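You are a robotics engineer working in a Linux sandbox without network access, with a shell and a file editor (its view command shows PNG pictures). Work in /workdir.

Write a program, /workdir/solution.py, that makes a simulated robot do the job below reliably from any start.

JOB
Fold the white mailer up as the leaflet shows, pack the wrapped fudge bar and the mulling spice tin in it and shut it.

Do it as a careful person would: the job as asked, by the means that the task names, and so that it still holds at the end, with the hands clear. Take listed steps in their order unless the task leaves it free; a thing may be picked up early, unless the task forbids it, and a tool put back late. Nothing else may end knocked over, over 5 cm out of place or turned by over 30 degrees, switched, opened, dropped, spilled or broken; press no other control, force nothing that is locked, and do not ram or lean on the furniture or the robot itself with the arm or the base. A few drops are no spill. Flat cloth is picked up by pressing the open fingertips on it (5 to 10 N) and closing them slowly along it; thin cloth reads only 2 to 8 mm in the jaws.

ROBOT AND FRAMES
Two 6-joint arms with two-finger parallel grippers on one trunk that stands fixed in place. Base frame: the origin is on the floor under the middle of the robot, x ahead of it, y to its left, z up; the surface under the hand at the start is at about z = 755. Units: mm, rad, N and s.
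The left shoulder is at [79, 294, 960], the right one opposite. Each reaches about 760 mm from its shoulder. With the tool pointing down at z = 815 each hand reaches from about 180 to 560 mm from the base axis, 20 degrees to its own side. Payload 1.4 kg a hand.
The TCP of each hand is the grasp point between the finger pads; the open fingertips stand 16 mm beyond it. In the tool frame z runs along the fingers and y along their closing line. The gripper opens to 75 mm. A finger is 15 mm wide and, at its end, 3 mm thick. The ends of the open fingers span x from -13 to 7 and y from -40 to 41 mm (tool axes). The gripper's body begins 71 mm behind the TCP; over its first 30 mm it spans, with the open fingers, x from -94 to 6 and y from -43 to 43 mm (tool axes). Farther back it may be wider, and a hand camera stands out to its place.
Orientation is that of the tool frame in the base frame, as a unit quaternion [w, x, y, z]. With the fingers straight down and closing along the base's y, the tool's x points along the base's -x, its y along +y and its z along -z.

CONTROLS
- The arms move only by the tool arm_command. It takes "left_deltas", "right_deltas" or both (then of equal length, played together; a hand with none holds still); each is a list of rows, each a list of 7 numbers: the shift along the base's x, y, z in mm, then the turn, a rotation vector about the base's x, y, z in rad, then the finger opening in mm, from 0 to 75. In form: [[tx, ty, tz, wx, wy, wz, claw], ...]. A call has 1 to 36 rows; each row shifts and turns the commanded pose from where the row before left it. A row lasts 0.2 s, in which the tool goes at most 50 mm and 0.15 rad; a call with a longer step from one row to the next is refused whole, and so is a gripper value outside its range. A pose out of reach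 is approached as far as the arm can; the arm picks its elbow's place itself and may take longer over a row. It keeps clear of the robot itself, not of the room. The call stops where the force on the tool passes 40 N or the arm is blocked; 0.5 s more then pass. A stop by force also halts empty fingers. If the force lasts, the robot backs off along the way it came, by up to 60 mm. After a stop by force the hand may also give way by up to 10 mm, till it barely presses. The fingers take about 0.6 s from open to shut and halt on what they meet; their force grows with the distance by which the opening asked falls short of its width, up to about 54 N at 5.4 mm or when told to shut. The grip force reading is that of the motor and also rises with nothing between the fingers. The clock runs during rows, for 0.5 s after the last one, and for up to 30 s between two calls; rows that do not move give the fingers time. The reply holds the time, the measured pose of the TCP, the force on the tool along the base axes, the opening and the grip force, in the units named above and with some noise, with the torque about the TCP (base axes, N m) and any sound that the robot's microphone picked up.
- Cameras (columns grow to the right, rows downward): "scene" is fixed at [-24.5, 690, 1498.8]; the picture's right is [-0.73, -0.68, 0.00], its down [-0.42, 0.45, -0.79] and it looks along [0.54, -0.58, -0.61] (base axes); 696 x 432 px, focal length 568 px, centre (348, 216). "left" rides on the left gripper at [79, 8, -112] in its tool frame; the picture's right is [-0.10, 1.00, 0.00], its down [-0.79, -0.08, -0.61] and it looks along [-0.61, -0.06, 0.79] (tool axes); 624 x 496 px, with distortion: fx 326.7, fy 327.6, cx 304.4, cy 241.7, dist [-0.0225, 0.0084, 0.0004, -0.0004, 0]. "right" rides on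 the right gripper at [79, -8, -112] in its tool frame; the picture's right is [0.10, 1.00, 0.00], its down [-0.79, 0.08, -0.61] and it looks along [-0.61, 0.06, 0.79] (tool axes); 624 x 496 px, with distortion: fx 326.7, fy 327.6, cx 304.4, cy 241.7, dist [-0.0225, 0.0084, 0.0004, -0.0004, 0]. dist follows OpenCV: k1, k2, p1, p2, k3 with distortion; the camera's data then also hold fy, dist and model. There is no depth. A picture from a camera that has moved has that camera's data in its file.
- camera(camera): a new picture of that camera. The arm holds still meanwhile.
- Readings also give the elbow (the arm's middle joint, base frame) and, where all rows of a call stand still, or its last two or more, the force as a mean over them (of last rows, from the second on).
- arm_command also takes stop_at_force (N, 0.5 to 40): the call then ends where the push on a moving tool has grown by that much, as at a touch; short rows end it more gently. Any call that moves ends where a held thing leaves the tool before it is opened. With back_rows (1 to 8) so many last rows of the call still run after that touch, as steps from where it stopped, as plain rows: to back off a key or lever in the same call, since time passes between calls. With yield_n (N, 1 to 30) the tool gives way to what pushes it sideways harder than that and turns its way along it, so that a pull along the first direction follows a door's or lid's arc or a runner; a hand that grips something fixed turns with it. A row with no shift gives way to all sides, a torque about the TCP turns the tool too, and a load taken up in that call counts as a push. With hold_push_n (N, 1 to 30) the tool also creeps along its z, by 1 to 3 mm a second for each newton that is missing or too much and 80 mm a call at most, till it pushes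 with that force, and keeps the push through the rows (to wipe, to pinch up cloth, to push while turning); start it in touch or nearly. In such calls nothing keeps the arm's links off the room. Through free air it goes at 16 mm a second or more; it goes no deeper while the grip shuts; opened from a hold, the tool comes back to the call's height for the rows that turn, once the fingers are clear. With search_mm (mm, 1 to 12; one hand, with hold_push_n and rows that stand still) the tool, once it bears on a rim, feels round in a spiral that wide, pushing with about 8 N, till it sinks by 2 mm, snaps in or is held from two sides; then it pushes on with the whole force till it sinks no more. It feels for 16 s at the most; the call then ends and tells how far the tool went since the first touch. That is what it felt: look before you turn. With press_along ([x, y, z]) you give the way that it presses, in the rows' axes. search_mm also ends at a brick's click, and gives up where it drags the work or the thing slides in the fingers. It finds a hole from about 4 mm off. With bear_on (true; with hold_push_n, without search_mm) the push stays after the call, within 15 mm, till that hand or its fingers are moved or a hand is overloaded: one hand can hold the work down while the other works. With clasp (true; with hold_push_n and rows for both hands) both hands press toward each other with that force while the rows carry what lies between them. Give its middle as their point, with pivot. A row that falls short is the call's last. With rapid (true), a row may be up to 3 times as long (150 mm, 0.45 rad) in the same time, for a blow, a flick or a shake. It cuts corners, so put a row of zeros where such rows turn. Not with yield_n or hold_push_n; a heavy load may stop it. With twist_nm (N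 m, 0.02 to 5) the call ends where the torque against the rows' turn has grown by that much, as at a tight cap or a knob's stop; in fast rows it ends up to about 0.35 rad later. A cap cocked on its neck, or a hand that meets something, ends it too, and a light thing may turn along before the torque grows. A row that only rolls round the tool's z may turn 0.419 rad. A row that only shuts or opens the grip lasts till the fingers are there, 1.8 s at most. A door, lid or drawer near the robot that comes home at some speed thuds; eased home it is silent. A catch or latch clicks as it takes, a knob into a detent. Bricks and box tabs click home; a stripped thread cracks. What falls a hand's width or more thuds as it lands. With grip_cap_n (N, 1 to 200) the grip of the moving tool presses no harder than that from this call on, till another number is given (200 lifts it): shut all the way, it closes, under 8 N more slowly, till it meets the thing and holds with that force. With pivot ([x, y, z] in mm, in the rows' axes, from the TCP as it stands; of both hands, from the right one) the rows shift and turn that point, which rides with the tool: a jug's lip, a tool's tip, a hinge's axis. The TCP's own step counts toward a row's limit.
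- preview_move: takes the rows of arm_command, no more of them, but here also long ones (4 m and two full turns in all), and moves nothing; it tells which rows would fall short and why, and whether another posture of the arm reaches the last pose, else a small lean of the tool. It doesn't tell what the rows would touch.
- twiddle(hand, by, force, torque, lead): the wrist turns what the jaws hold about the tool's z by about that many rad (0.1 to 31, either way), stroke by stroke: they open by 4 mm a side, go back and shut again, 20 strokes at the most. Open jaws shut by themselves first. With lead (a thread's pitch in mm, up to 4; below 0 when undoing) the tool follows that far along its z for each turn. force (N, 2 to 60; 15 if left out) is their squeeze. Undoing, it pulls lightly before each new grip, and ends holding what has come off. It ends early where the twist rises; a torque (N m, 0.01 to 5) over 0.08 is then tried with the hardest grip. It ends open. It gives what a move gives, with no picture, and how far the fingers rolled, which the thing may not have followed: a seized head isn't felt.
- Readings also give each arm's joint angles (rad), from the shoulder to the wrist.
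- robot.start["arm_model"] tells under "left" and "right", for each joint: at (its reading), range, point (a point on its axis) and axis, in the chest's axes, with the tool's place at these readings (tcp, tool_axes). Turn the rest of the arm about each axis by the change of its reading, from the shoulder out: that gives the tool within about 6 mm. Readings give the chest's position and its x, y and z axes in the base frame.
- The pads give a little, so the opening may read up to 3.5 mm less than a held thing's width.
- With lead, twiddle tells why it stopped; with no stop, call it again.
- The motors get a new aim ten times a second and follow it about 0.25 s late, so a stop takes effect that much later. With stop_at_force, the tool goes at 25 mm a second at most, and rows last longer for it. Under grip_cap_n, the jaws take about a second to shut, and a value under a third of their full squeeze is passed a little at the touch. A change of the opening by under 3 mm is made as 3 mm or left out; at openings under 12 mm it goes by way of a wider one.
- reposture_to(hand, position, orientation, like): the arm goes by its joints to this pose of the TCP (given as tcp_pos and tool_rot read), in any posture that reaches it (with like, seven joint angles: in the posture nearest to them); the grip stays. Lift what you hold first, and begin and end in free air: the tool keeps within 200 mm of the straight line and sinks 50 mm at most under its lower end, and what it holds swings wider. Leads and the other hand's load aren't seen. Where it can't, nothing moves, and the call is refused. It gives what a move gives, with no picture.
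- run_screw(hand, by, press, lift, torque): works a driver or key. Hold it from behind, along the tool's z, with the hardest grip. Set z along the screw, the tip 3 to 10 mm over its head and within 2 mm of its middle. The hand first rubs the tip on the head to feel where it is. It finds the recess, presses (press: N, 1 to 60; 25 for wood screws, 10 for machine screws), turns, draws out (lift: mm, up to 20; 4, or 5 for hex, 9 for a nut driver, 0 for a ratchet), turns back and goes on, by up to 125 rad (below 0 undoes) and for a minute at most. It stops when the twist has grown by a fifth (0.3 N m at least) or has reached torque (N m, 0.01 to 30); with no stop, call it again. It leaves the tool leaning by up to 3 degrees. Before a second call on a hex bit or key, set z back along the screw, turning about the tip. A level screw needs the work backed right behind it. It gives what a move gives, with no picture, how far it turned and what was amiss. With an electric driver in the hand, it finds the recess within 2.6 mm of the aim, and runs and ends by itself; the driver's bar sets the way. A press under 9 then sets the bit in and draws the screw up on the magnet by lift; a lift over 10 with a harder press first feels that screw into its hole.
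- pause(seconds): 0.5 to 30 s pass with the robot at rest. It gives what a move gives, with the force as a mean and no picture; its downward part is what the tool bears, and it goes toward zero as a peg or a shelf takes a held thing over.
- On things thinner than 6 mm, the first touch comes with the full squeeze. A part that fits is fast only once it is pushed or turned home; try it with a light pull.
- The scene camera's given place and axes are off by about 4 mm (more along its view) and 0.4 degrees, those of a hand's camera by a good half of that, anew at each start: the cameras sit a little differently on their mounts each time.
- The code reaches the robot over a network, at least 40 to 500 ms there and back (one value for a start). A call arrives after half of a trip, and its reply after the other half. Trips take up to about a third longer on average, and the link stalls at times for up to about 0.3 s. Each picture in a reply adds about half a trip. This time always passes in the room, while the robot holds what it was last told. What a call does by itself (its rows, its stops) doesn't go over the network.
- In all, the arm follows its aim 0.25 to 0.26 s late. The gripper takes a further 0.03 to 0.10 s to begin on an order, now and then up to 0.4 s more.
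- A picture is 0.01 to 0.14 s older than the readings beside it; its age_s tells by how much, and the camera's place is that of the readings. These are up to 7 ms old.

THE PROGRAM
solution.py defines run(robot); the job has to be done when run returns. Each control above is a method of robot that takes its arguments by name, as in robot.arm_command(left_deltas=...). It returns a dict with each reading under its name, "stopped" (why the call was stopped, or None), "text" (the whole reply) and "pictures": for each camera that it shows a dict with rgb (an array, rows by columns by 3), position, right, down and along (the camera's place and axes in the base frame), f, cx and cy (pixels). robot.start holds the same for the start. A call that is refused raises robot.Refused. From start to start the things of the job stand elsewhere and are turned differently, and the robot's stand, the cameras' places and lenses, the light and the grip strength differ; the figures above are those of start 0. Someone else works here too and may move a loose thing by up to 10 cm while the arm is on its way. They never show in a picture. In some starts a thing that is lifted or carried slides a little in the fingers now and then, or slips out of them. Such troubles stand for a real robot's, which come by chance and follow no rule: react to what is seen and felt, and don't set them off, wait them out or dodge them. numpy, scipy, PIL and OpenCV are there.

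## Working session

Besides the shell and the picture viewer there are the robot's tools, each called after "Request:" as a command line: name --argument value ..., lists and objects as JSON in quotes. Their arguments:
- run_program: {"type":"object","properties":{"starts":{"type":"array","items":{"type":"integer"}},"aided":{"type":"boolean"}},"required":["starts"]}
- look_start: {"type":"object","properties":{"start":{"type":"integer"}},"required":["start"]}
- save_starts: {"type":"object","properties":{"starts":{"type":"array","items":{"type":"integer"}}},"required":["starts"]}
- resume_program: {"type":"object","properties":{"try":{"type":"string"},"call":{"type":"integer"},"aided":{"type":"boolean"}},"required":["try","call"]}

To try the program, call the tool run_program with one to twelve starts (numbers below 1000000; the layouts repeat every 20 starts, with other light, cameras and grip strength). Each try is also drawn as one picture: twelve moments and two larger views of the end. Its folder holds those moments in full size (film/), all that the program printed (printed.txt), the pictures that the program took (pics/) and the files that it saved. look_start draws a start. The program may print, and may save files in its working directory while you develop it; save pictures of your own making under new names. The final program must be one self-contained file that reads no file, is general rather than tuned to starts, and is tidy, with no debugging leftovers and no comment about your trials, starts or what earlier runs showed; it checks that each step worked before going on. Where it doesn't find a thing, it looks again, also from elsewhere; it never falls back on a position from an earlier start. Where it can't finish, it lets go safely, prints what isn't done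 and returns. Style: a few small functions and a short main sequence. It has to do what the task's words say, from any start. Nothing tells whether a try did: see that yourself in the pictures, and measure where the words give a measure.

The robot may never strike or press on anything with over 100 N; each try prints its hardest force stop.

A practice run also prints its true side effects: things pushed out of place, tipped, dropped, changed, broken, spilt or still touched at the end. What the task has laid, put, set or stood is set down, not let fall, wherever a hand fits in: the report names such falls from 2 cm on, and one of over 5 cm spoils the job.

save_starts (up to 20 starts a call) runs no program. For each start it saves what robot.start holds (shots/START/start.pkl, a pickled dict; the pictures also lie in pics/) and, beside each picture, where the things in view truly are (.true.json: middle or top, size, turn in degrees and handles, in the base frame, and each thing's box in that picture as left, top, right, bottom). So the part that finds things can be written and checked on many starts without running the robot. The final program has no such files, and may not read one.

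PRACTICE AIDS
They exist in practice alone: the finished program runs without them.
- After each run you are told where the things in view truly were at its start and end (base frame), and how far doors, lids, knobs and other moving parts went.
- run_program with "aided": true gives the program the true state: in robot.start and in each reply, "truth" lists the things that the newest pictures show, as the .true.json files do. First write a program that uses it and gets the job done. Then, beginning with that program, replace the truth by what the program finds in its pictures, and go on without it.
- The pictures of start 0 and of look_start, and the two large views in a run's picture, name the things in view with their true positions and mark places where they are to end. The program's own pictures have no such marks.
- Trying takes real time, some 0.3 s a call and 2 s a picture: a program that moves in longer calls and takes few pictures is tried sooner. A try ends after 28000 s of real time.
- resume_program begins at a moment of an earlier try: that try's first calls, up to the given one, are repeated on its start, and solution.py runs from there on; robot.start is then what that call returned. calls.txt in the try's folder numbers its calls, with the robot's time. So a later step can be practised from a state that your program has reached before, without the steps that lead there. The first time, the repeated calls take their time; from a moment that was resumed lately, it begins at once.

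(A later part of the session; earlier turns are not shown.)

View /workdir/tmp/a.png

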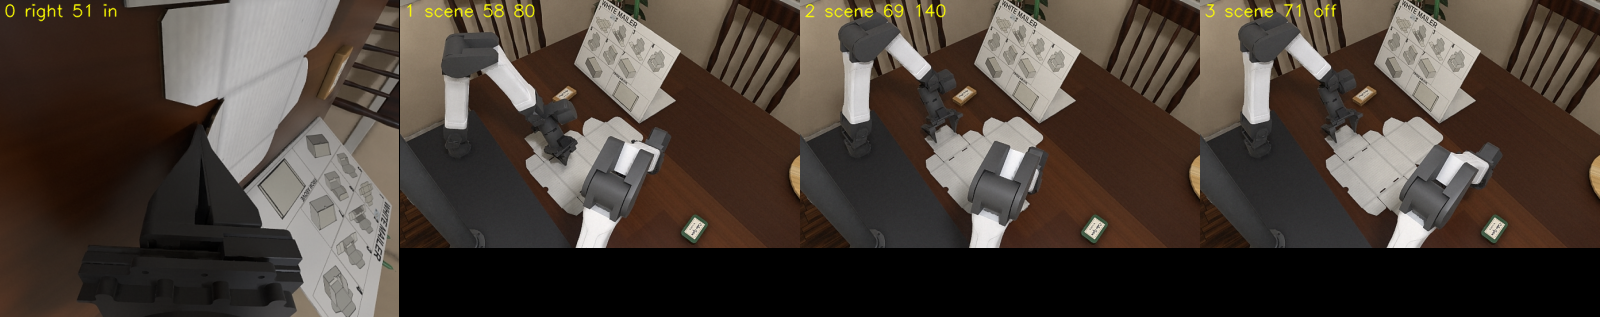

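```bash
cd /workdir && ls && cat core.py
```

```text
__pycache__
core.py
dev.py
exp_common.py
last.sh
pics
plan.py
runs
sheet.py
shots
solution.py
start0
tmp
vis.py
import cv2
import numpy as np
from scipy.ndimage import map_coordinates
from scipy.optimize import least_squares
from scipy.spatial.transform import Rotation

SIDES = {'left': 1, 'right': -1}
TABLE = 755.0
CARD = 3.0


# ---------------------------------------------------------------- geometry

def vec(*a):
    return np.array(a, float)


def unit(v):
    return v / np.linalg.norm(v, axis=-1, keepdims=True)


def turn(v):
    return cv2.Rodrigues(np.asarray(v, float))[0]


def turn_of(R):
    return Rotation.from_matrix(R).as_rotvec()


def rx(deg):
    return turn([np.radians(deg), 0, 0])


def ry(deg):
    return turn([0, np.radians(deg), 0])


def rz(deg):
    return turn([0, 0, np.radians(deg)])


def rigid(R=np.eye(3), p=(0, 0, 0)):
    T = np.eye(4)
    T[:3, :3], T[:3, 3] = R, p
    return T


def apply(T, P):
    return np.asarray(P, float) @ T[:3, :3].T + T[:3, 3]


def inv(T):
    return rigid(T[:3, :3].T, -T[:3, :3].T @ T[:3, 3])


def blend(A, B, f):
    R = turn(f * turn_of(B[:3, :3] @ A[:3, :3].T)) @ A[:3, :3]
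    return rigid(R, A[:3, 3] + f * (B[:3, 3] - A[:3, 3]))


DOWN = np.diag([-1.0, 1.0, -1.0])


# ---------------------------------------------------------------- the robot

JOINTS = [0, 1, 3, 4, 5, 6]
MOUNT = {'left': rigid(turn(np.radians([-28.45, -31.35, 91.77])), (79.5, 7.9, -112.2)),
         'right': rigid(turn(np.radians([-30.58, -27.70, 81.11])), (79.3, -7.6, -111.5))}
JOINT_STIFFNESS = vec(80, 80, 80, 10, 10, 10)
JOINT_LAG = np.radians([[-0.17, -0.5, -0.7, -0.18, -0.35, -0.25], [0.17, 0.75, 0.18, 0.48, 0.3, 0.25]])
TIP = vec(6, 0, 15)
FINGER_EDGE = vec((8.3, 15.2, -35.8), (8.1, 6.3, -13.9), (8.0, 1.4, 15.0), (8.5, 0, 15.3), (-4.9, 0, 12.3),
                  (-26.3, 0, -12))
FINGER_PARTS = [vec((8.5, 0, 15.3), (8, 1.4, 15), (-5, 0, 12.3), (8, 6.3, -14), (8, 0, -14), (-28, 0, -14),
                    (-28, 5, -14)),
                vec((8, 6.3, -14), (8, 0, -14), (-28, 0, -14), (8, 26, -64), (8, 0, -64), (-75, 0, -64),
                    (-75, 26, -64))]
HAND_BODY = vec(*[(x, y, z) for x in (-94, 10) for y in (-48, 48) for z in (-60, -125)])


class Arm:
    """One arm: its kinematics, the errors of its readings and the pose it was last told."""

    def __init__(self, side, start):
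        model = start['arm_model'][side]
        chest = vec(*start['chest position'])
        self.side, self.sign = side, SIDES[side]
        self.home = np.array(model['at'])[JOINTS]
        self.limits = np.array(model['range'])[JOINTS]
        self.points = np.array(model['point'])[JOINTS] + chest
        self.axes = unit(np.array(model['axis'])[JOINTS])
        self.rest = rigid(Rotation.from_matrix(np.array(model['tool_axes']).T).as_matrix(), model['tcp'] + chest)
        self.offsets, self.shift = np.zeros(6), np.zeros(3)
        self.mount = MOUNT[side].copy()
        self.lag = JOINT_LAG.copy()
        self.read(start)
        self.grip = self.width
        self.restart()

    def read(self, reply):
        w, *xyz = reply[self.side + '_tool_rot']
        self.reading = rigid(Rotation.from_quat([*xyz, w]).as_matrix(), reply[self.side + '_tcp_pos'])
        self.q = self.solve(self.reading, np.array(reply[self.side + '_joint angles'])[JOINTS])
        self.width = reply[self.side + '_width']
        self.force = np.array(reply[self.side + '_wrist_force'])

    def restart(self):
        """After a stop, the robot takes the measured pose as its command."""
        self.told, self.aim, self.push = self.reading, self.pose(), np.zeros(3)
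        self.wanted, self.loaded, self.rising = self.q, self.q, np.zeros(6, int)

    def chain(self, q):
        T, points, axes = np.eye(4), [], []
        for point, axis, angle in zip(self.points, self.axes, q - self.home):
            points.append(apply(T, point))
            axes.append(T[:3, :3] @ axis)
            R = turn(axis * angle)
            T = T @ rigid(R, point - R @ point)
        return T @ self.rest, np.array(points), np.array(axes)

    def solve(self, goal, q):
        weight = vec(1, 1, 1, 200, 200, 200)
        for _ in range(40):
            T, points, axes = self.chain(q)
            miss = weight * np.r_[goal[:3, 3] - T[:3, 3], turn_of(goal[:3, :3] @ T[:3, :3].T)]
            if np.abs(miss).max() < 0.03:
                return q
            J = weight[:, None] * np.vstack([np.cross(axes, T[:3, 3] - points).T, axes.T])
            step = np.linalg.solve(J.T @ J + 30 * np.eye(6), J.T @ miss)
            q = np.clip(q + step * min(1, 0.3 / np.abs(step).max()), *(self.limits + [-0.3, 0.3]).T)
        raise Stuck(f'the {self.side} hand cannot reach {goal[:3, 3].round()}')

    def true(self, q):
        """Where the tool really is at these joint readings."""
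        return rigid(p=self.shift) @ self.chain(q + self.offsets)[0]

    def pose(self):
        return self.true(self.q) @ rigid(p=TIP)

    def joints_for(self, pose, q):
        return self.solve(rigid(p=-self.shift) @ pose @ rigid(p=-TIP), q + self.offsets) - self.offsets

    def row(self, pose, push, grip):
        """The next row: it leads the soft joints by their friction and by what the push bends them."""
        self.aim, self.push, self.grip = pose, push, grip
        self.wanted = self.joints_for(pose, self.wanted)
        T, points, axes = self.chain(self.wanted)
        loaded = self.wanted + np.cross(axes, apply(T, TIP) - points) @ push / 1000 / JOINT_STIFFNESS
        self.rising = np.where(np.abs(loaded - self.loaded) > 4e-4, loaded > self.loaded, self.rising)
        self.loaded = loaded
        q = np.clip(loaded + self.lag[self.rising, range(6)], *(self.limits + [0.02, -0.02]).T)
        T, before = self.chain(q)[0], self.told
        shift, spin = T[:3, 3] - before[:3, 3], turn_of(T[:3, :3] @ before[:3, :3].T)
        shift, spin = shift / max(1, np.linalg.norm(shift) / 49), spin / max(1, np.linalg.norm(spin) / 0.148)
        self.told = rigid(turn(spin) @ before[:3, :3], before[:3, 3] + shift)
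        return [*shift.tolist(), *spin.tolist(), float(grip)]

    def felt(self):
        """The force that the fingertips exert, from how far the joints trail."""
        T, points, axes = self.chain(self.q)
        bend = np.cross(axes, apply(T, TIP) - points) / 1000 / JOINT_STIFFNESS[:, None]
        return np.linalg.lstsq(bend, self.loaded - self.q, rcond=None)[0]

    def learn_lag(self):
        miss = np.clip(self.wanted - self.q, -0.01, 0.01)
        self.lag[self.rising, range(6)] += 0.8 * miss
        self.rising = np.where(np.abs(miss) > 1e-3, miss > 0, self.rising)


class Stuck(Exception):
    pass


# ---------------------------------------------------------------- pictures

class View:
    """One picture with its lens and the pose of its camera."""

    def __init__(self, picture):
        self.rgb = picture['rgb']
        axes = np.column_stack([picture['right'], picture['down'], picture['along']])
        self.given = rigid(Rotation.from_matrix(axes).as_matrix(), picture['position'])
        self.pose = self.given
        self.focal = vec(picture['f'], picture.get('fy', picture['f']))
        self.centre = vec(picture['cx'], picture['cy'])
        self.dist = np.array(picture.get('dist', np.zeros(5)), float)
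        self.white = cv2.GaussianBlur(self.rgb.min(-1).astype('f4'), (0, 0), 0.7)
        self.hidden = np.zeros(self.white.shape, 'u1')

    def project(self, P, pose=None):
        Q = apply(inv(self.pose if pose is None else pose), P)
        xy = Q[..., :2] / np.maximum(Q[..., 2:], 5)
        r = np.minimum((xy ** 2).sum(-1, keepdims=True), 2)
        return self.centre + self.focal * xy * (1 + r * (self.dist[0] + r * self.dist[1]))

    def hide(self, P, margin=5):
        if apply(inv(self.pose), P)[:, 2].max() > 5:
            hull = cv2.convexHull(np.clip(self.project(P), -5000, 5000).astype('i4'))
            cv2.fillConvexPoly(self.hidden, hull, 1)
            cv2.polylines(self.hidden, [hull], True, 1, 2 * margin)

    def find_edges(self, P, outward, along, reach, pose=None, image=None):
        """For points on model edges: the nearest bright-to-dark step, its normal and its strength."""
        uv = self.project(P, pose)
        t = unit(self.project(P + 0.1 * along, pose) - uv + 1e-9)
        n = np.stack([t[:, 1], -t[:, 0]], 1)
        n *= np.sign(np.sum(n * (self.project(P + 0.1 * outward, pose) - uv), 1))[:, None]
        s = np.arange(-reach - 1, reach + 1.1, 0.5)
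        at = (uv[:, None] + n[:, None] * s[:, None]).T[::-1].transpose(0, 2, 1)
        line = map_coordinates(self.white if image is None else image, at, order=1, mode='nearest')
        free = map_coordinates(self.hidden, at, order=0, cval=1) == 0
        drop, s = (line[:, :-2] - line[:, 2:]) * free[:, 1:-1], s[1:-1]
        k = np.clip(np.argmax(drop * (1 - 0.5 * np.abs(s) / (reach + 1)), 1), 1, len(s) - 2)
        a, b, c = (drop[np.arange(len(P)), k + d] for d in (-1, 0, 1))
        found = s[k] + 0.5 * np.clip(0.5 * (a - c) / np.minimum(a - 2 * b + c, -1e-6), -1, 1)
        return uv + n * found[:, None], n, b * free[:, len(s) // 2 + 1]


def along_lines(points, spacing):
    """Points at even spacing on a polyline, with its direction there."""
    P, T = [], []
    for a, b in zip(points[:-1], points[1:]):
        n = max(1, int(np.linalg.norm(b - a) / spacing))
        P += [a + f * (b - a) for f in (np.arange(n) + 0.5) / n]
        T += [unit(b - a)] * n
    return np.array(P), np.array(T)


def hand_parts(tool, width):
    fingers = [part * (1, s, 1) + (0, s * width / 2, 0) for s in (1, -1) for part in FINGER_PARTS]
    return [apply(tool, part) for part in fingers + [HAND_BODY]]


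def fit_mount(view, arm):
    """The shift of a hand's camera on its mount, from the outline of the open fingers."""
    lines = [along_lines(FINGER_EDGE * (1, s, 1) + (0, s * arm.width / 2, 0), 1.5) for s in (1, -1)]
    P = np.vstack([p for p, _ in lines])
    T = np.vstack([lines[0][1], -lines[1][1]])
    base = MOUNT[arm.side]
    outward = np.cross(T, P - base[:3, 3])
    dark = -cv2.GaussianBlur(view.rgb.max(-1).astype('f4'), (0, 0), 0.6)
    x = np.zeros(3)
    for reach in (14, 8, 4, 2.5):
        uv, n, strength = view.find_edges(P, -unit(outward), T, reach, rigid(p=x) @ base, dark)
        good = strength > 6

        def misses(x):
            return np.r_[np.sum((view.project(P, rigid(p=x) @ base) - uv) * n, 1)[good], x * 0.05]
        x = least_squares(misses, x, loss='cauchy', f_scale=reach / 5).x
    return x, good.mean(), np.median(np.abs(misses(x)))


# ---------------------------------------------------------------- the mailer

def mirrored(half):
    return half + [(x, -y) for x, y in half[::-1]]


def mailer_panels():
    """name: (parent, point on the crease, axis of the fold, outline of the free edges), flat on the table."""
    ear = [(57.3, 87), (57.3, 133), (60.5, 137), (98, 137), (113, 112), (114, 87)]
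    wing = [(118, 79), (121, 92), (127, 101), (137, 111), (150, 122), (162, 131), (196, 131), (215, 79)]
    front = [(-54, 86.5), (-116, 86.5), (-116, 10.5), (-108.5, 7.5), (-105.5, 0.1)]
    flap = [(220, 74), (257, 74), (265, 72.5), (271, 68), (275.5, 62), (277, 54)]
    panels = {'base': (None, (0, 0), (1, 0, 0), mirrored([(-54, 88), (54, 88)])),
              'front': ('base', (-54, 0), (0, 1, 0), mirrored(front)),
              'back': ('base', (54, 0), (0, -1, 0), mirrored([(54, 86.5), (115, 86.5)])),
              'lid': ('back', (115, 0), (0, -1, 0), mirrored([(115, 78), (220, 78)])),
              'flap': ('lid', (220, 0), (0, -1, 0), mirrored(flap))}
    for side, s in SIDES.items():
        for name, parent, crease, outline in (
                ('front ear', 'front', 85.3, [(-x, y) for x, y in ear]),
                ('back ear', 'back', 85.3, ear),
                ('wing', 'lid', 77.3, wing),
                ('outer', 'base', 88.3, [(56, 88), (56, 150), (-56, 150), (-56, 88)]),
                ('top', side + ' outer', 149.4, [(52, 150), (52, 156), (-52, 156), (-52, 150)]),
                ('inner', side + ' top', 155.6, [(52, 156), (49.5, 218), (-49.5, 218), (-52, 156)])):
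            panels[f'{side} {name}'] = (parent, (0, s * crease), (s, 0, 0), [(x, s * y) for x, y in outline])
    return panels


PANELS = mailer_panels()
SLOTS = [[(x, y), (x, y + 4.5), (x + 22.3, y + 4.5), (x + 22.3, y)] for x in (17.8, -40.1) for y in (80.5, -85)]


def cut_edges():
    """Points on the cut edges of the flat blank: their panel, place, direction and outward normal."""
    owner, P, T, N = [], [], [], []
    outlines = [(name, panel[3], 1) for name, panel in PANELS.items() if name not in ('base', 'back', 'lid')]
    for name, outline, sense in outlines + [('base', slot + slot[:1], -1) for slot in SLOTS]:
        points = np.c_[outline, np.zeros(len(outline))]
        p, t = along_lines(points, 3)
        n = np.cross(t, (0, 0, 1)) * sense * np.sign(cv2.contourArea(np.float32(outline), True))
        free = np.ones(len(p), bool)
        for other, panel in PANELS.items():
            if other != name and (panel[0] == name or other == PANELS[name][0]) and sense > 0:
                free &= ~inside(panel[3], p + 2 * n)
        owner += [name] * free.sum()
        P, T, N = P + list(p[free]), T + list(t[free]), N + list(n[free])
    return np.array(owner), np.array(P), np.array(T), np.array(N)


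def inside(outline, P):
    a = np.array(outline, float)
    b = np.roll(a, -1, 0)
    x, y = P[..., :1], P[..., 1:2]
    crossing = ((a[:, 1] > y) != (b[:, 1] > y)) & (
        x < a[:, 0] + (y - a[:, 1]) * (b[:, 0] - a[:, 0]) / (b[:, 1] - a[:, 1] + 1e-12))
    return crossing.sum(-1) % 2 == 1


EDGE_OWNER, EDGE_POINTS, EDGE_ALONG, EDGE_OUT = cut_edges()
EDGE_PANEL = np.array([list(PANELS).index(name) for name in EDGE_OWNER])


def panel_poses(angles):
    """Each panel's map from the flat blank to the mailer's frame; angles in degrees."""
    poses = {None: np.eye(4)}
    for name, (parent, crease, axis, _) in PANELS.items():
        R, pivot = turn(np.radians(angles.get(name, 0)) * vec(*axis)), vec(*crease, CARD / 2)
        poses[name] = poses[parent] @ rigid(R, pivot - R @ pivot)
    del poses[None]
    return poses


def seen_edges(eye, angles):
    """Indices and flat places of the edge points that an eye sees, on the faces turned to it."""
    poses = panel_poses(angles)
    stack = np.array(list(poses.values()))[EDGE_PANEL]
    height = np.array([apply(inv(T), eye)[2] for T in poses.values()])[EDGE_PANEL]
    flat = EDGE_POINTS + np.outer(height > CARD / 2, (0, 0, CARD))
    P = np.einsum('nij,nj->ni', stack[:, :3, :3], flat) + stack[:, :3, 3]
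    seen = np.abs(height) > 0.08 * np.linalg.norm(P - eye, axis=1)
    for name, T in poses.items():
        a, b = apply(inv(T), eye) - (0, 0, CARD / 2), apply(inv(T), P) - (0, 0, CARD / 2)
        f = a[2] / (a[2] - b[:, 2] + 1e-9)
        seen &= ~((f > 0) & (f < 0.99) & (EDGE_OWNER != name) & inside(PANELS[name][3], a + f[:, None] * (b - a)))
    return np.flatnonzero(seen), flat[seen]


def edge_points(index, flat, angles, directions=False):
    stack = np.array(list(panel_poses(angles).values()))[EDGE_PANEL[index]]
    P, N, T = (np.einsum('nij,nj->ni', stack[:, :3, :3], v) for v in (flat, EDGE_OUT[index], EDGE_ALONG[index]))
    return (P + stack[:, :3, 3], N, T) if directions else P + stack[:, :3, 3]


def fit_mailer(view, camera, angles, sigma, free={}, reaches=(16, 10, 6, 3, 2)):
    """Fit the camera's pose in the mailer's frame, and the free creases, to the edges in a picture.

    sigma holds how far the camera may shift (mm) and turn (degrees) along and about the mailer's axes."""
    names = list(free)
    spread = np.r_[sigma, [free[name] for name in names]]
    pivot = apply(camera, (0, 0, 140))

    def state(x):
        R = turn(np.radians(x[3:6]))
        return rigid(R, pivot + x[:3] - R @ pivot) @ camera, {**angles, **{
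            name: angles.get(name, 0) + d for name, d in zip(names, x[6:])}}

    x = np.zeros(len(spread))
    for reach in reaches:
        pose, now = state(x)
        index, flat = seen_edges(pose[:3, 3], now)
        P, N, T = edge_points(index, flat, now, True)
        uv, n, strength = view.find_edges(P, N, T, reach, pose)
        good = (strength > 10) & (apply(inv(pose), P)[:, 2] > 25)

        def misses(x):
            pose, now = state(x)
            return np.sum((view.project(edge_points(index[good], flat[good], now), pose) - uv[good]) * n[good], 1)
        for _ in range(3):
            r = misses(x)
            J = np.column_stack([(misses(x + d) - r) / 0.01 for d in 0.01 * np.eye(len(x))])
            weight = 0.3 / (1 + (r / max(0.6, reach / 5)) ** 2)
            H = J.T @ (weight[:, None] * J) + np.diag(spread ** -2.0)
            x = x - np.linalg.solve(H, J.T @ (weight * r) + x / spread ** 2)
    close = np.abs(misses(x)) < 1.2
    return *state(x), close.sum(), np.sqrt(np.diag(np.linalg.inv(H)))


# ---------------------------------------------------------------- moving and looking

class Bench:
    """Both arms and the mailer. Poses given to it are those of the fingertips, in the mailer's frame."""

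    def __init__(self, robot):
        self.robot = robot
        self.arms = {side: Arm(side, robot.start) for side in SIDES}
        self.mailer = rigid()
        self.angles = {}

    def tip(self, side):
        return inv(self.mailer) @ self.arms[side].pose()

    def aim(self, side):
        return inv(self.mailer) @ self.arms[side].aim

    def move(self, left=(), right=(), step=30, grip={}, **options):
        """Take the hands through their waypoints together; a waypoint is a pose or a (pose, push) pair."""
        paths = {side: path for side, path in (('left', left), ('right', right)) if len(path) or side in grip}
        rows = {side: [] for side in paths}
        for k in range(max(1, *map(len, paths.values()))):
            legs = {}
            for side, path in paths.items():
                arm = self.arms[side]
                goal, push = arm.aim, arm.push
                if k < len(path):
                    goal, push = path[k] if isinstance(path[k], tuple) else (path[k], (0, 0, 0))
                    goal, push = self.mailer @ goal, self.mailer[:3, :3] @ push
                legs[side] = arm.aim, goal, arm.push, push
            n = max(row_count(*leg, step) for leg in legs.values())
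            for side, (A, B, a, b) in legs.items():
                arm = self.arms[side]
                rows[side] += [arm.row(blend(A, B, f), a + f * (b - a), grip.get(side, arm.grip))
                               for f in np.arange(1, n + 1) / n]
        return self.send(rows, **options)

    def send(self, rows, **options):
        count = max(map(len, rows.values()))
        for first in range(0, count, 36):
            reply = self.robot.arm_command(**{side + '_deltas': part[first:first + 36]
                                              for side, part in rows.items()}, **options)
            for arm in self.arms.values():
                arm.read(reply)
            if reply['stopped'] or 'out of reach' in reply['text']:
                for side in rows:
                    self.arms[side].restart()
                return reply['stopped'] or 'out of reach'

    def settle(self, *sides, within=1.0):
        """In free air, make up for what is left of the joints' friction."""
        for _ in range(3):
            off = [side for side in sides if np.linalg.norm((self.aim(side) - self.tip(side))[:3, 3]) > within]
            if not off:
                break
            for side in off:
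                self.arms[side].learn_lag()
            self.move(**{side: [self.aim(side)] for side in off})

    def look(self, side):
        view = View(self.robot.camera(camera=side)['pictures'][side])
        if side in SIDES:
            arm = self.arms[side]
            view.q = arm.solve(view.given @ inv(MOUNT[side]), arm.q)
            view.pose = arm.true(view.q) @ arm.mount
            for part in hand_parts(arm.true(view.q), arm.width):
                view.hide(part)
        for other, arm in self.arms.items():
            if other != side:
                for part in hand_parts(arm.true(arm.q), arm.width):
                    view.hide(part, 8)
        return view


def row_count(A, B, a, b, step):
    spin = np.linalg.norm(turn_of(B[:3, :3] @ A[:3, :3].T))
    return int(np.ceil(max(np.linalg.norm(B[:3, 3] - A[:3, 3]) / step, spin / 0.11, np.linalg.norm(b - a) / 3, 0.5)))


def hand(p, yaw=0, pitch=0, roll=0):
    """A fingertip pose. Unturned, the fingers point down and the camera looks ahead; pitch lifts the fingers
    that way, roll swings them to the left of it, and yaw turns all that about the vertical."""
    return rigid(rz(yaw) @ rx(roll) @ ry(-pitch) @ DOWN, p)


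def calibrate(bench, sightings):
    """Fit the joints' offsets and the mailer's place to camera poses seen against the flat blank."""
    arms, start = bench.arms, bench.mailer

    def misses(x):
        bench.mailer = rigid(p=(*x[12:14], 0)) @ start @ rigid(rz(x[14]))
        arms['left'].offsets, arms['right'].offsets = np.radians(x[:12]).reshape(2, 6)
        out = [x[:12] / 3, x[12:15] / 30]
        for side, view, camera in sightings:
            arm = arms[side]
            model = arm.true(view.q) @ rigid(p=TIP)
            seen = bench.mailer @ camera @ inv(arm.mount) @ rigid(p=TIP)
            out += [seen[:3, 3] - model[:3, 3], np.degrees(turn_of(seen[:3, :3] @ model[:3, :3].T)) / 0.35]
        return np.concatenate(out)
    result = least_squares(misses, np.zeros(15), loss='soft_l1', f_scale=1.5, diff_step=None)
    return misses(result.x)[15:].reshape(-1, 6)
```

```bash
cd /workdir && cat dev.py exp_common.py plan.py last.sh solution.py
```

```text
"""Development helpers (not part of the final program)."""
import pickle, os, glob, copy, traceback
import numpy as np
np.set_printoptions(precision=1,suppress=True,linewidth=200)
SHORT={'front wall':'front','back wall':'back','tuck flap':'flap','lid':'lid'}
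for s in('left','right'):
    SHORT.update({f'{s} front ear':f'{s} front ear',f'{s} back ear':f'{s} back ear',f'{s} lid wing':f'{s} wing',f'{s} outer wall':f'{s} outer',f'{s} wall top':f'{s} top',f'{s} inner wall':f'{s} inner'})
def things(t): return t['things'] if isinstance(t,dict) else (t or [])
def angles_of(t): return {SHORT[x['name'][13:]]:x['now'] for x in things(t) if x['name'][13:] in SHORT}
def ab(n): return ''.join(w[0] for w in n.split()).upper() if ' ' in n else n
def brief(t):
    m=[x for x in things(t) if x['name']=='white mailer']
    return (f"M{m[0]['centre']} y{m[0]['yaw']} t{m[0]['tilt']} " if m else '')+' '.join(f'{ab(k)}={v:.0f}' for k,v in sorted(angles_of(t).items()) if abs(v)>.5)
class Spy:
    """Wraps the robot: counts calls, keeps pictures and truth."""
    def __init__(s,robot,n=0): s._r=robot; s.start=robot.start; s.Refused=robot.Refused; s.n=n; s.log=[]; s.last=robot.start; s.tag=''; s.truth=robot.start.get('truth'); s.bench=None
    def __getattr__(s,name):
        def f(**kw):
            r=getattr(s._r,name)(**kw); s.n+=1
            if r.get('truth'): s.truth=r['truth']
            if name=='camera':
                b=s.bench
                s.log.append(dict(tag=f'{s.n} {s.tag}',cam=kw['camera'],pic=r['pictures'][kw['camera']],truth=r.get('truth'),state=None if b is None else state(b)))
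            else:
                s.last=r
                if r.get('stopped'): print('  STOP',s.n,r['stopped'])
                for l in r['text'].split('\n'):
                    if name!='preview_move' and any(w in l.lower() for w in('sound','click','short','thud','reach')): print('  TEXT',s.n,l[:40],l[-130:] if len(l)>40 else '')
            return r
        return f
def state(b): return copy.deepcopy({k:(v if k!='arms' else {h:a.__dict__ for h,a in v.items()}) for k,v in b.__dict__.items() if k!='robot'})
def restore(C,st,robot=None):
    b=C.Bench.__new__(C.Bench); b.__dict__.update(copy.deepcopy(st)); b.robot=robot; arms={}
    for h,d in b.arms.items():
        a=C.Arm.__new__(C.Arm); a.__dict__.update(d); arms[h]=a
    b.arms=arms; return b
def mark(b,name):
    pickle.dump((b.robot.n,state(b)),open(f'ck_{name}.pkl','wb')); print('MARK',name,'call',b.robot.n,'t',b.robot.last['time_s'])
def resume(C,robot,run,name):
    n,st=pickle.load(open(glob.glob(f'/workdir/runs/{run:03d}_*/ck_{name}.pkl')[0],'rb'))
    spy=Spy(robot,n); b=restore(C,st,spy); spy.bench=b; return b
def fresh(C,robot):
    spy=Spy(robot); b=C.Bench(spy); spy.bench=b; return b
def finish(b): pickle.dump(b.robot.log,open('log.pkl','wb'))
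def snap(b,cam,tag):
    b.robot.tag=tag; v=b.look(cam); b.robot.tag=''; return v
def say(b,tag,*sides):
    print(b.robot.n,tag,*[f"{h[0]} tip{b.tip(h)[:3,3]} aim{b.aim(h)[:3,3]} F{b.arms[h].force} w{b.arms[h].width:.0f}" for h in sides],'|',brief(b.robot.truth))
def guarded(f,b):
    import sys
    out=sys.stdout; sys.stdout=open('out.txt','w',buffering=1)
    try: f(b)
    except Exception: traceback.print_exc(file=sys.stdout)
    mark(b,'end'); finish(b); sys.stdout=out
import sys; sys.path.insert(0,'/workdir')
import core as C
from core import *
from dev import *
def calib(b):
    t=[x for x in things(b.robot.start['truth']) if x['name']=='white mailer'][0]
    b.mailer=rigid(p=(*t['centre'][:2],TABLE)); S=[]
    home={h:b.aim(h) for h in SIDES}
    for h,s in SIDES.items():
        a=b.arms[h]
        for k,T in enumerate([hand((-50,s*20,95),-s*10),hand((0,s*110,70),-s*80,15),hand((40,s*60,50),-s*20,10,-s*25),hand((-20,s*130,60),-s*40,30)]):
            b.move(**{h:[T]}); e=(b.tip(h)-T)[:3,3]; b.settle(h); print('err',e,(b.tip(h)-T)[:3,3],b.robot.n)
            v=snap(b,h,'cal')
            if k==0:
                v.hidden,hid=v.hidden*0,v.hidden
                x,*q=fit_mount(v,a); print('mount',x,q); a.mount=rigid(p=x)@MOUNT[h]; v.hidden=hid
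            cam,_,n,sd=fit_mailer(v,inv(b.mailer)@v.pose,{},[15,15,15,4,4,4],reaches=(40,30,20,12,6,3,2)); S.append((h,v,cam)); print(h,k,n,sd)
        b.move(**{h:[hand((-20,s*250,130),-s*30)]})
    print(calibrate(b,S)); print(b.mailer[:3,3],np.degrees(turn_of(b.mailer[:3,:3])),[np.degrees(a.offsets) for a in b.arms.values()])
    for a in b.arms.values(): a.aim=a.true(a.wanted)@rigid(p=TIP)
def seen_tip(b,h,tag='',free={}):
    v=snap(b,h,tag); cam,ang,n,sd=fit_mailer(v,inv(b.mailer)@v.pose,b.angles,[4,4,3,1,1,1],free)
    return cam@inv(b.arms[h].mount)@rigid(p=TIP),n,sd
NAME={1:'left',-1:'right'}
def H(s,p,yaw=0,pitch=0,roll=0,w=0):
    """Left-hand pose mirrored for side s; with w, the point is the outer finger's tip."""
    return hand((p[0],s*p[1],p[2]),s*yaw,pitch,s*roll)@rigid(p=(0,-s*w/2,0))
def go(b,paths,grip={},**k): return b.move(**{NAME[s]:p for s,p in paths.items()},grip={NAME[s]:w for s,w in grip.items()},**k)
def tp(b,tag,*ss):
    print(b.robot.n,tag,*[f"{NAME[s][0]}{b.tip(NAME[s])[:3,3]} F{b.arms[NAME[s]].felt()}" for s in ss],'|',brief(b.robot.truth))
def true_mailer(b):
    t={x['name']:x for x in things(b.robot.truth)}; m=t['white mailer']
    return rigid(rz(m['yaw']+90),(*m['centre'][:2],TABLE))
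def sync(b):
    if not hasattr(b,'gauge'): b.gauge=b.mailer@inv(true_mailer(b))
    b.mailer=b.gauge@true_mailer(b); b.angles.update(angles_of(b.robot.truth))
def hold(b,s,T,force=15,both={}):
    h=NAME[s]
    go(b,{s:[rigid(p=(0,0,30))@T,rigid(p=(0,0,7))@T],**both},{s:0}); go(b,{s:[T,(T,(0,0,-force))]},step=5)
def unhold(b,s,up=60):
    T=b.aim(NAME[s]); go(b,{s:[T,rigid(p=(0,0,up))@T]})
def peel(b,s,hinge,out,radius,R,top=50,push=7,name=None,w=40):
    h=NAME[s]; hinge,out=vec(*hinge,1),vec(*out,0); off=rigid(p=(0,w/2*np.sign(-R[:3,1]@out),0))
    def L(a,gap=0,dz=0): t=np.radians(a); return rigid(R[:3,:3],hinge+out*(radius*np.cos(t)+gap)+(0,0,radius*np.sin(t)+dz))@off
    def P(a): return (L(a),-out*push*np.interp(a,[0,20,50],[1,1,.3]))
    for k in range(4):
        go(b,{s:[L(0,9,25),L(0,7,8)]},{s:w}); b.settle(h)
        go(b,{s:[L(0,5),(L(0,4),(0,0,-2)),(L(0),-out*push+(0,0,-3))]},step=4); log=[]
        def lead(): d=(b.tip(h)-b.aim(h))[:3,3]; log.append(f"{d} {brief(b.robot.truth).split('t0')[-1]}"); return -d@out
        lead()
        for lo,hi in((2,20),(20,35),(35,top)):
            go(b,{s:[P(a) for a in np.linspace(lo,hi,4)]},step=3)
            if lead()>16: break
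        else:
            go(b,{s:[L(top-5),L(top-20,12)]},step=10); lead(); print('peel ok',*log,sep=' | '); return True
        go(b,{s:[L(hi,0,15)]}); print('peel slip',*log,sep=' | ')
"""Offline clearance and reach checks (development only)."""
import sys; sys.path.insert(0,'/workdir')
import pickle, numpy as np, core as C
from core import *
from scipy.spatial import ConvexHull
np.set_printoptions(precision=1,suppress=True,linewidth=200)
def cyl(x,r,z0,z1): return np.array([(x+r*np.cos(a),r*np.sin(a),z) for a in np.arange(12)*np.pi/6 for z in(z0,z1)])
def box(c,s,R=np.eye(3)): return np.array([(x,y,z) for x in(-1,1) for y in(-1,1) for z in(-1,1)])*np.array(s)/2@R.T+c
def parts(side,T,w):
    tool=T@rigid(p=-TIP); d={}
    for s in(1,-1):
        d[f'tip{s:+d}']=FINGER_PARTS[0]*(1,s,1)+(0,s*w/2,0); d[f'fin{s:+d}']=FINGER_PARTS[1]*(1,s,1)+(0,s*w/2,0)
    d['body']=box((-44,0,-86),(100,86,30)); d['motor']=cyl(-44,36,-100,-200)
    d['cam']=apply(MOUNT[side],box((8,0,-10),(46,46,28))); d['bracket']=box((30,0,-125),(90,30,20))
    return {k:apply(tool,v) for k,v in d.items()}
def fill(outline,sp=4):
    o=np.array(outline,float); g=np.stack(np.meshgrid(*[np.arange(a,b,sp) for a,b in zip(o.min(0),o.max(0))]),-1).reshape(-1,2)
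    e=along_lines(np.vstack([o,o[:1]]),2)[0]; P=np.vstack([g[inside(outline,g)],e,o]); return np.c_[P,np.full(len(P),1.5)]
CLOUD={n:fill(p[3]) for n,p in PANELS.items()}
def dist(hull,P):
    eq=ConvexHull(hull).equations; return (P@eq[:,:3].T+eq[:,3]).max(1).min()
def surf(h):
    H=ConvexHull(h); w=np.array([(a,b,6-a-b) for a in range(7) for b in range(7-a)])/6
    return np.einsum('kj,sjd->skd',w,h[H.simplices]).reshape(-1,3)
def clear(side,T,w,angles,other=None,lim=12,mx=370):
    pp=panel_poses(angles); out=[]; ps=parts(side,T,w)
    for n in PANELS:
        P=apply(pp[n],CLOUD[n])
        if P[:,2].max()<4: continue
        d,k=min((dist(h,P)-1.5,k) for k,h in ps.items())
        if d<lim: out.append(f'{k}/{n}:{d:.0f}')
    z,k=min((h[:,2].min(),k) for k,h in ps.items() if k[:3]!='tip')
    if z<lim: out.append(f'{k}/table:{z:.0f}')
    plat=box((160-mx-200,0,80),(400,890,46)); d,k=min((dist(plat,surf(h)),k) for k,h in ps.items())
    if d<40: out.append(f'{k}/robot:{d:.0f}')
    if other is not None:
        po=parts(*other); d,k,j=min((dist(h,surf(g)),k,j) for k,h in ps.items() for j,g in po.items())
        if d<60: out.append(f'{k}/other {j}:{d:.0f}')
    return ' '.join(out)
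START=pickle.load(open('/workdir/shots/1/start.pkl','rb')); ARMS={s:Arm(s,START) for s in SIDES}
def ik(side,Ts,at=(370,0)):
    a=ARMS[side]; q=np.array([-a.sign*.6,.4,1.6,1.,1.57,-a.sign*.3]); out=[]; cur=a.chain(q)[0]
    for T in Ts:
        g=rigid(p=(*at,TABLE))@T@rigid(p=-TIP); lim=a.limits; miss=0
        try:
            for f in(.25,.5,.75,1): q=a.solve(blend(cur,g,f),q)
            cur=g
        except Stuck: miss=99
        m=np.minimum(q-lim[:,0],lim[:,1]-q)
        out.append(f"q{np.degrees(q).round().astype(int)}"+(f' LIMIT J{m.argmin()+1} {np.degrees(m.min()):.0f}' if m.min()<.12 else '')+(f' MISS {miss:.0f}' if miss>1 else ''))
    return out
#!/bin/bash
d=$(ls -d /workdir/runs/* | tail -1); echo $d; date +%T; cut -c1-${W:-230} $d/out.txt
n=$(basename $d | cut -c1-3); [ -f $d/log.pkl ] && python3 /workdir/sheet.py $((10#$n)) "${1:-all}" ${2:-4} ${3:-400}
import sys; sys.path.insert(0,'/workdir')
from exp_common import *
def main(b):
    s=-1; h=NAME[s]; R=-48; r=74
    def U(a,y=78,rest=0,rad=0,under=2):
        t=np.radians(a); T=H(s,(54+r*np.cos(t)+under*np.sin(t),y,r*np.sin(t)-under*np.cos(t)+3),0,0,R)
        f=max(0,5.5*min(a-rest,.3*a+12)+70*np.cos(t))/r
        return T,vec(-f*np.sin(t)-rad*np.cos(t),-s*1,f*np.cos(t)-rad*np.sin(t))
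    go(b,{s:[H(s,(130,150,30),0,0,R),H(s,(130,128,9),0,0,R)]},{s:0}); b.settle(NAME[s])
    go(b,{s:[H(s,(130,120,5),0,0,R),(H(s,(129,84,5),0,0,R),(0,-s*1.5,0))]},step=6); tp(b,'in',s); snap(b,h,'in')
    for a in(10,20,35,50,65,80):
        go(b,{s:[U(a-5),U(a)]},step=5); tp(b,f'{a}',s)
    snap(b,'scene','80')
    go(b,{s:[U(a,rest=44) for a in(70,60,50,40)]},step=8); tp(b,'down',s)
    unhold(b,-s); T=H(-s,(0,175,3),-90,35)
    go(b,{-s:[rigid(p=(0,0,50))@T,rigid(p=(0,0,7))@T]},{-s:75}); go(b,{-s:[T,(T,(0,0,-24))]},step=5); tp(b,'hold',s,-s)
    for a in(60,80,95,110,125,140):
        go(b,{s:[U(a-10,74,44),U(a,74,44)]},step=5); tp(b,f'{a}',s)
    snap(b,'scene','140')
    go(b,{s:[U(a,74,85) for a in(125,110,95,80,70)]+[U(65,150,85)[0]]},step=12); tp(b,'off',s); snap(b,'scene','off')
def run(robot): guarded(main,resume(C,robot,18,'wing'))
```

View /workdir/start0/pics/000_scene.png

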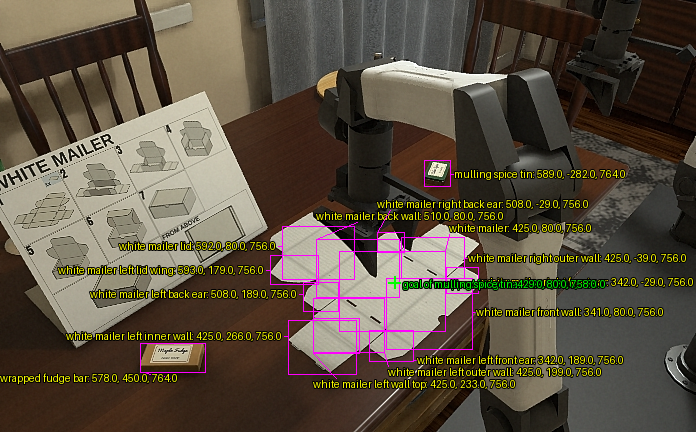

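```bash
cd /workdir && ls runs runs/020_start1 tmp; cat runs/020_start1/out.txt; cat sheet.py; cat shots/1/pics/000_scene.true.json | head -150
```

```text
runs:
002_start1
003_start1
004_start1
005_start1
006_start1
007_start1
008_start1
009_start1
010_start1
011_start1
012_start1
013_start1
014_start1
015_start1
016_start1
017_start1
018_start1
019_start1
020_start1
021_start1

runs/020_start1:
calls.txt
ck_end.pkl
film
film.png
log.pkl
out.txt
pics
printed.txt
solution.py

tmp:
a.png
b.png
geo.py
j.py
j2.py
lay.py
m0.png
m1.png
mont.py
mosaic.png
poses3.pkl
rect.py
t.py
t2.py
[ 182.3 -142.9    6.8] [ 180.2 -140.2    8.9] 190
51 under 114 r[ 182.1 -116.2    5.5] F[ 0.6  1.4 -1. ] | M[325.0, 80.0, 756.0] y-90.0 t0 RW=20
52 under 100 r[ 182.8 -106.7    4.7] F[ 0.1  2.1 -1.1] | M[325.0, 80.0, 756.0] y-90.0 t0 RW=28
53 under 90 r[183.6 -97.2   4.5] F[ 0.2  2.3 -1.1] | M[325.0, 80.0, 756.0] y-90.0 t0 RW=39
54 under 80 r[184.2 -87.8   4.2] F[ 0.2  2.5 -1.2] | M[325.0, 80.0, 756.0] y-90.0 t0 RW=48
56 8 r[181.  -83.6   8.4] F[-0.1  0.8  0.2] | M[325.0, 80.0, 756.0] y-90.0 t0 back=1 RW=54
57 16 r[176.1 -81.1  21.9] F[0.2 1.3 0.7] | M[325.0, 80.0, 756.0] y-90.0 t0 back=5 lid=2 RW=58
58 24 r[169.6 -81.3  33.8] F[-0.2  2.2  1. ] | M[325.0, 80.0, 756.0] y-90.0 t0 back=10 lid=4 RW=58
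59 35 r[159.9 -81.9  48.7] F[-1.   2.4  1.4] | M[325.0, 80.0, 756.0] y-90.0 t0 back=16 lid=7 RW=58
61 45 r[150.5 -81.8  63.7] F[-1.8  3.5  0.9] | M[325.0, 80.0, 756.0] y-90.0 t0 back=24 lid=8 RW=57
62 60 r[131.  -80.8  81. ] F[-2.5  4.8 -0.2] | M[325.0, 80.0, 756.0] y-90.0 t0 back=38 lid=8 RW=55
64 75 r[101.2 -74.9  86.6] F[-2.5  4.  -0.4] | M[325.0, 80.0, 756.0] y-90.0 t0 back=58 lid=8 RW=42
65 90 r[ 85.2 -74.7  91.9] F[-3.3  6.2 -3.6] | M[325.0, 80.0, 756.0] y-90.0 t0 back=68 lid=8 RW=33
66 100 r[ 66.2 -74.8  82.9] F[-2.7  6.3 -3.4] | M[325.0, 80.0, 756.0] y-90.0 t0 back=80 lid=5 RW=32
68 off r[ 139.7 -149.1   57. ] F[-0.2 -0.2  0.1] | M[326.0, 81.0, 756.0] y-89.0 t0 back=34 lid=1 RW=31
MARK end call 69 t 104.4
import sys,pickle,cv2,numpy as np,glob
def sheet(ims,cols=4,w=480,out='tmp/a.png'):
    ts=[]
    for tag,im in ims:
        h=int(w*496/624); t=np.zeros((h,w,3),np.uint8); f=min(w/im.shape[1],h/im.shape[0])
        r=cv2.resize(im,None,fx=f,fy=f,interpolation=cv2.INTER_AREA if f<1 else cv2.INTER_CUBIC)[:h,:w]; t[:r.shape[0],:r.shape[1]]=r
        cv2.putText(t,tag,(4,16),0,.55,(0,255,255),1,cv2.LINE_AA); ts.append(t)
    while len(ts)%cols: ts.append(ts[0]*0)
    cv2.imwrite(out,np.vstack([np.hstack(ts[i:i+cols]) for i in range(0,len(ts),cols)]))
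def load(n): return pickle.load(open(glob.glob(f'/workdir/runs/{int(n):03d}_*/log.pkl')[0],'rb'))
if __name__=='__main__':
    log=load(sys.argv[1]); idx=eval(sys.argv[2]) if len(sys.argv)>2 and sys.argv[2]!='all' else range(len(log))
    sheet([(f"{i} {log[i]['cam']} {log[i]['tag']}",log[i]['pic']['rgb'][...,::-1].copy()) for i in idx],*map(int,sys.argv[3:]))
{"time_s": 0.0, "things": [{"name": "white mailer", "centre": [325.0, 80.0, 756.0], "size": [176.0, 108.0, 3.0], "yaw": -90.0, "tilt": 0, "foot_top_z": [755.0, 758.0], "box": [252, 254, 351, 347]}, {"name": "wrapped fudge bar", "centre": [493.0, 380.0, 764.0], "size": [92.0, 46.0, 18.0], "yaw": 13.0, "tilt": 0, "foot_top_z": [755.0, 773.0], "box": [265, 149, 307, 185]}, {"name": "white mailer inside", "top": [329.0, 80.0, 758.0], "size": [132.0, 81.0], "yaw": -90.0}, {"name": "mulling spice tin", "centre": [490.0, -304.0, 764.0], "size": [81.0, 49.0, 18.0], "yaw": -168.0, "tilt": 0, "foot_top_z": [755.0, 773.0], "box": [499, 373, 530, 390]}, {"name": "white mailer left inner wall", "centre": [325.0, 266.0, 756.0], "handles": [[325.0, 288.0, 756.0]], "moves": "turns", "axis": [1.0, 0.0, 0.0], "pivot": [325.0, 236.0, 756.0], "now": 0.0, "shut_open": [90.0, 0.0], "box": [222, 216, 278, 257]}, {"name": "white mailer left wall top", "centre": [325.0, 233.0, 756.0], "moves": "turns", "axis": [1.0, 0.0, 0.0], "pivot": [325.0, 229.0, 756.0], "now": 0.0, "shut_open": [90.0, 0.0], "box": [235, 233, 280, 259]}, {"name": "white mailer right inner wall", "centre": [325.0, -106.0, 756.0], "handles": [[325.0, -128.0, 756.0]], "moves": "turns", "axis": [-1.0, 0.0, 0.0], "pivot": [325.0, -76.0, 756.0], "now": 0.0, "shut_open": [90.0, 0.0], "box": [327, 341, 393, 381]}, {"name": "white mailer left front ear", "centre": [242.0, 189.0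, 756.0], "handles": [[246.0, 207.0, 756.0]], "moves": "turns", "axis": [1.0, 0.0, 0.0], "pivot": [240.0, 165.0, 756.0], "now": -0.0, "shut_open": [90.0, 0.0], "box": [220, 267, 251, 297]}, {"name": "white mailer left outer wall", "centre": [325.0, 199.0, 756.0], "moves": "turns", "axis": [1.0, 0.0, 0.0], "pivot": [325.0, 168.0, 756.0], "now": -0.0, "shut_open": [90.0, 0.0], "box": [235, 234, 298, 281]}, {"name": "white mailer right wall top", "centre": [325.0, -73.0, 756.0], "moves": "turns", "axis": [-1.0, 0.0, 0.0], "pivot": [325.0, -69.0, 756.0], "now": 0.0, "shut_open": [90.0, 0.0], "box": [325, 338, 373, 373]}, {"name": "white mailer left back ear", "centre": [408.0, 189.0, 756.0], "handles": [[404.0, 207.0, 756.0]], "moves": "turns", "axis": [1.0, 0.0, 0.0], "pivot": [410.0, 165.0, 756.0], "now": 0.0, "shut_open": [90.0, 0.0], "box": [288, 229, 322, 253]}, {"name": "white mailer right outer wall", "centre": [325.0, -39.0, 756.0], "moves": "turns", "axis": [-1.0, 0.0, 0.0], "pivot": [325.0, -8.0, 756.0], "now": -0.0, "shut_open": [90.0, 0.0], "box": [304, 314, 373, 373]}]}
```

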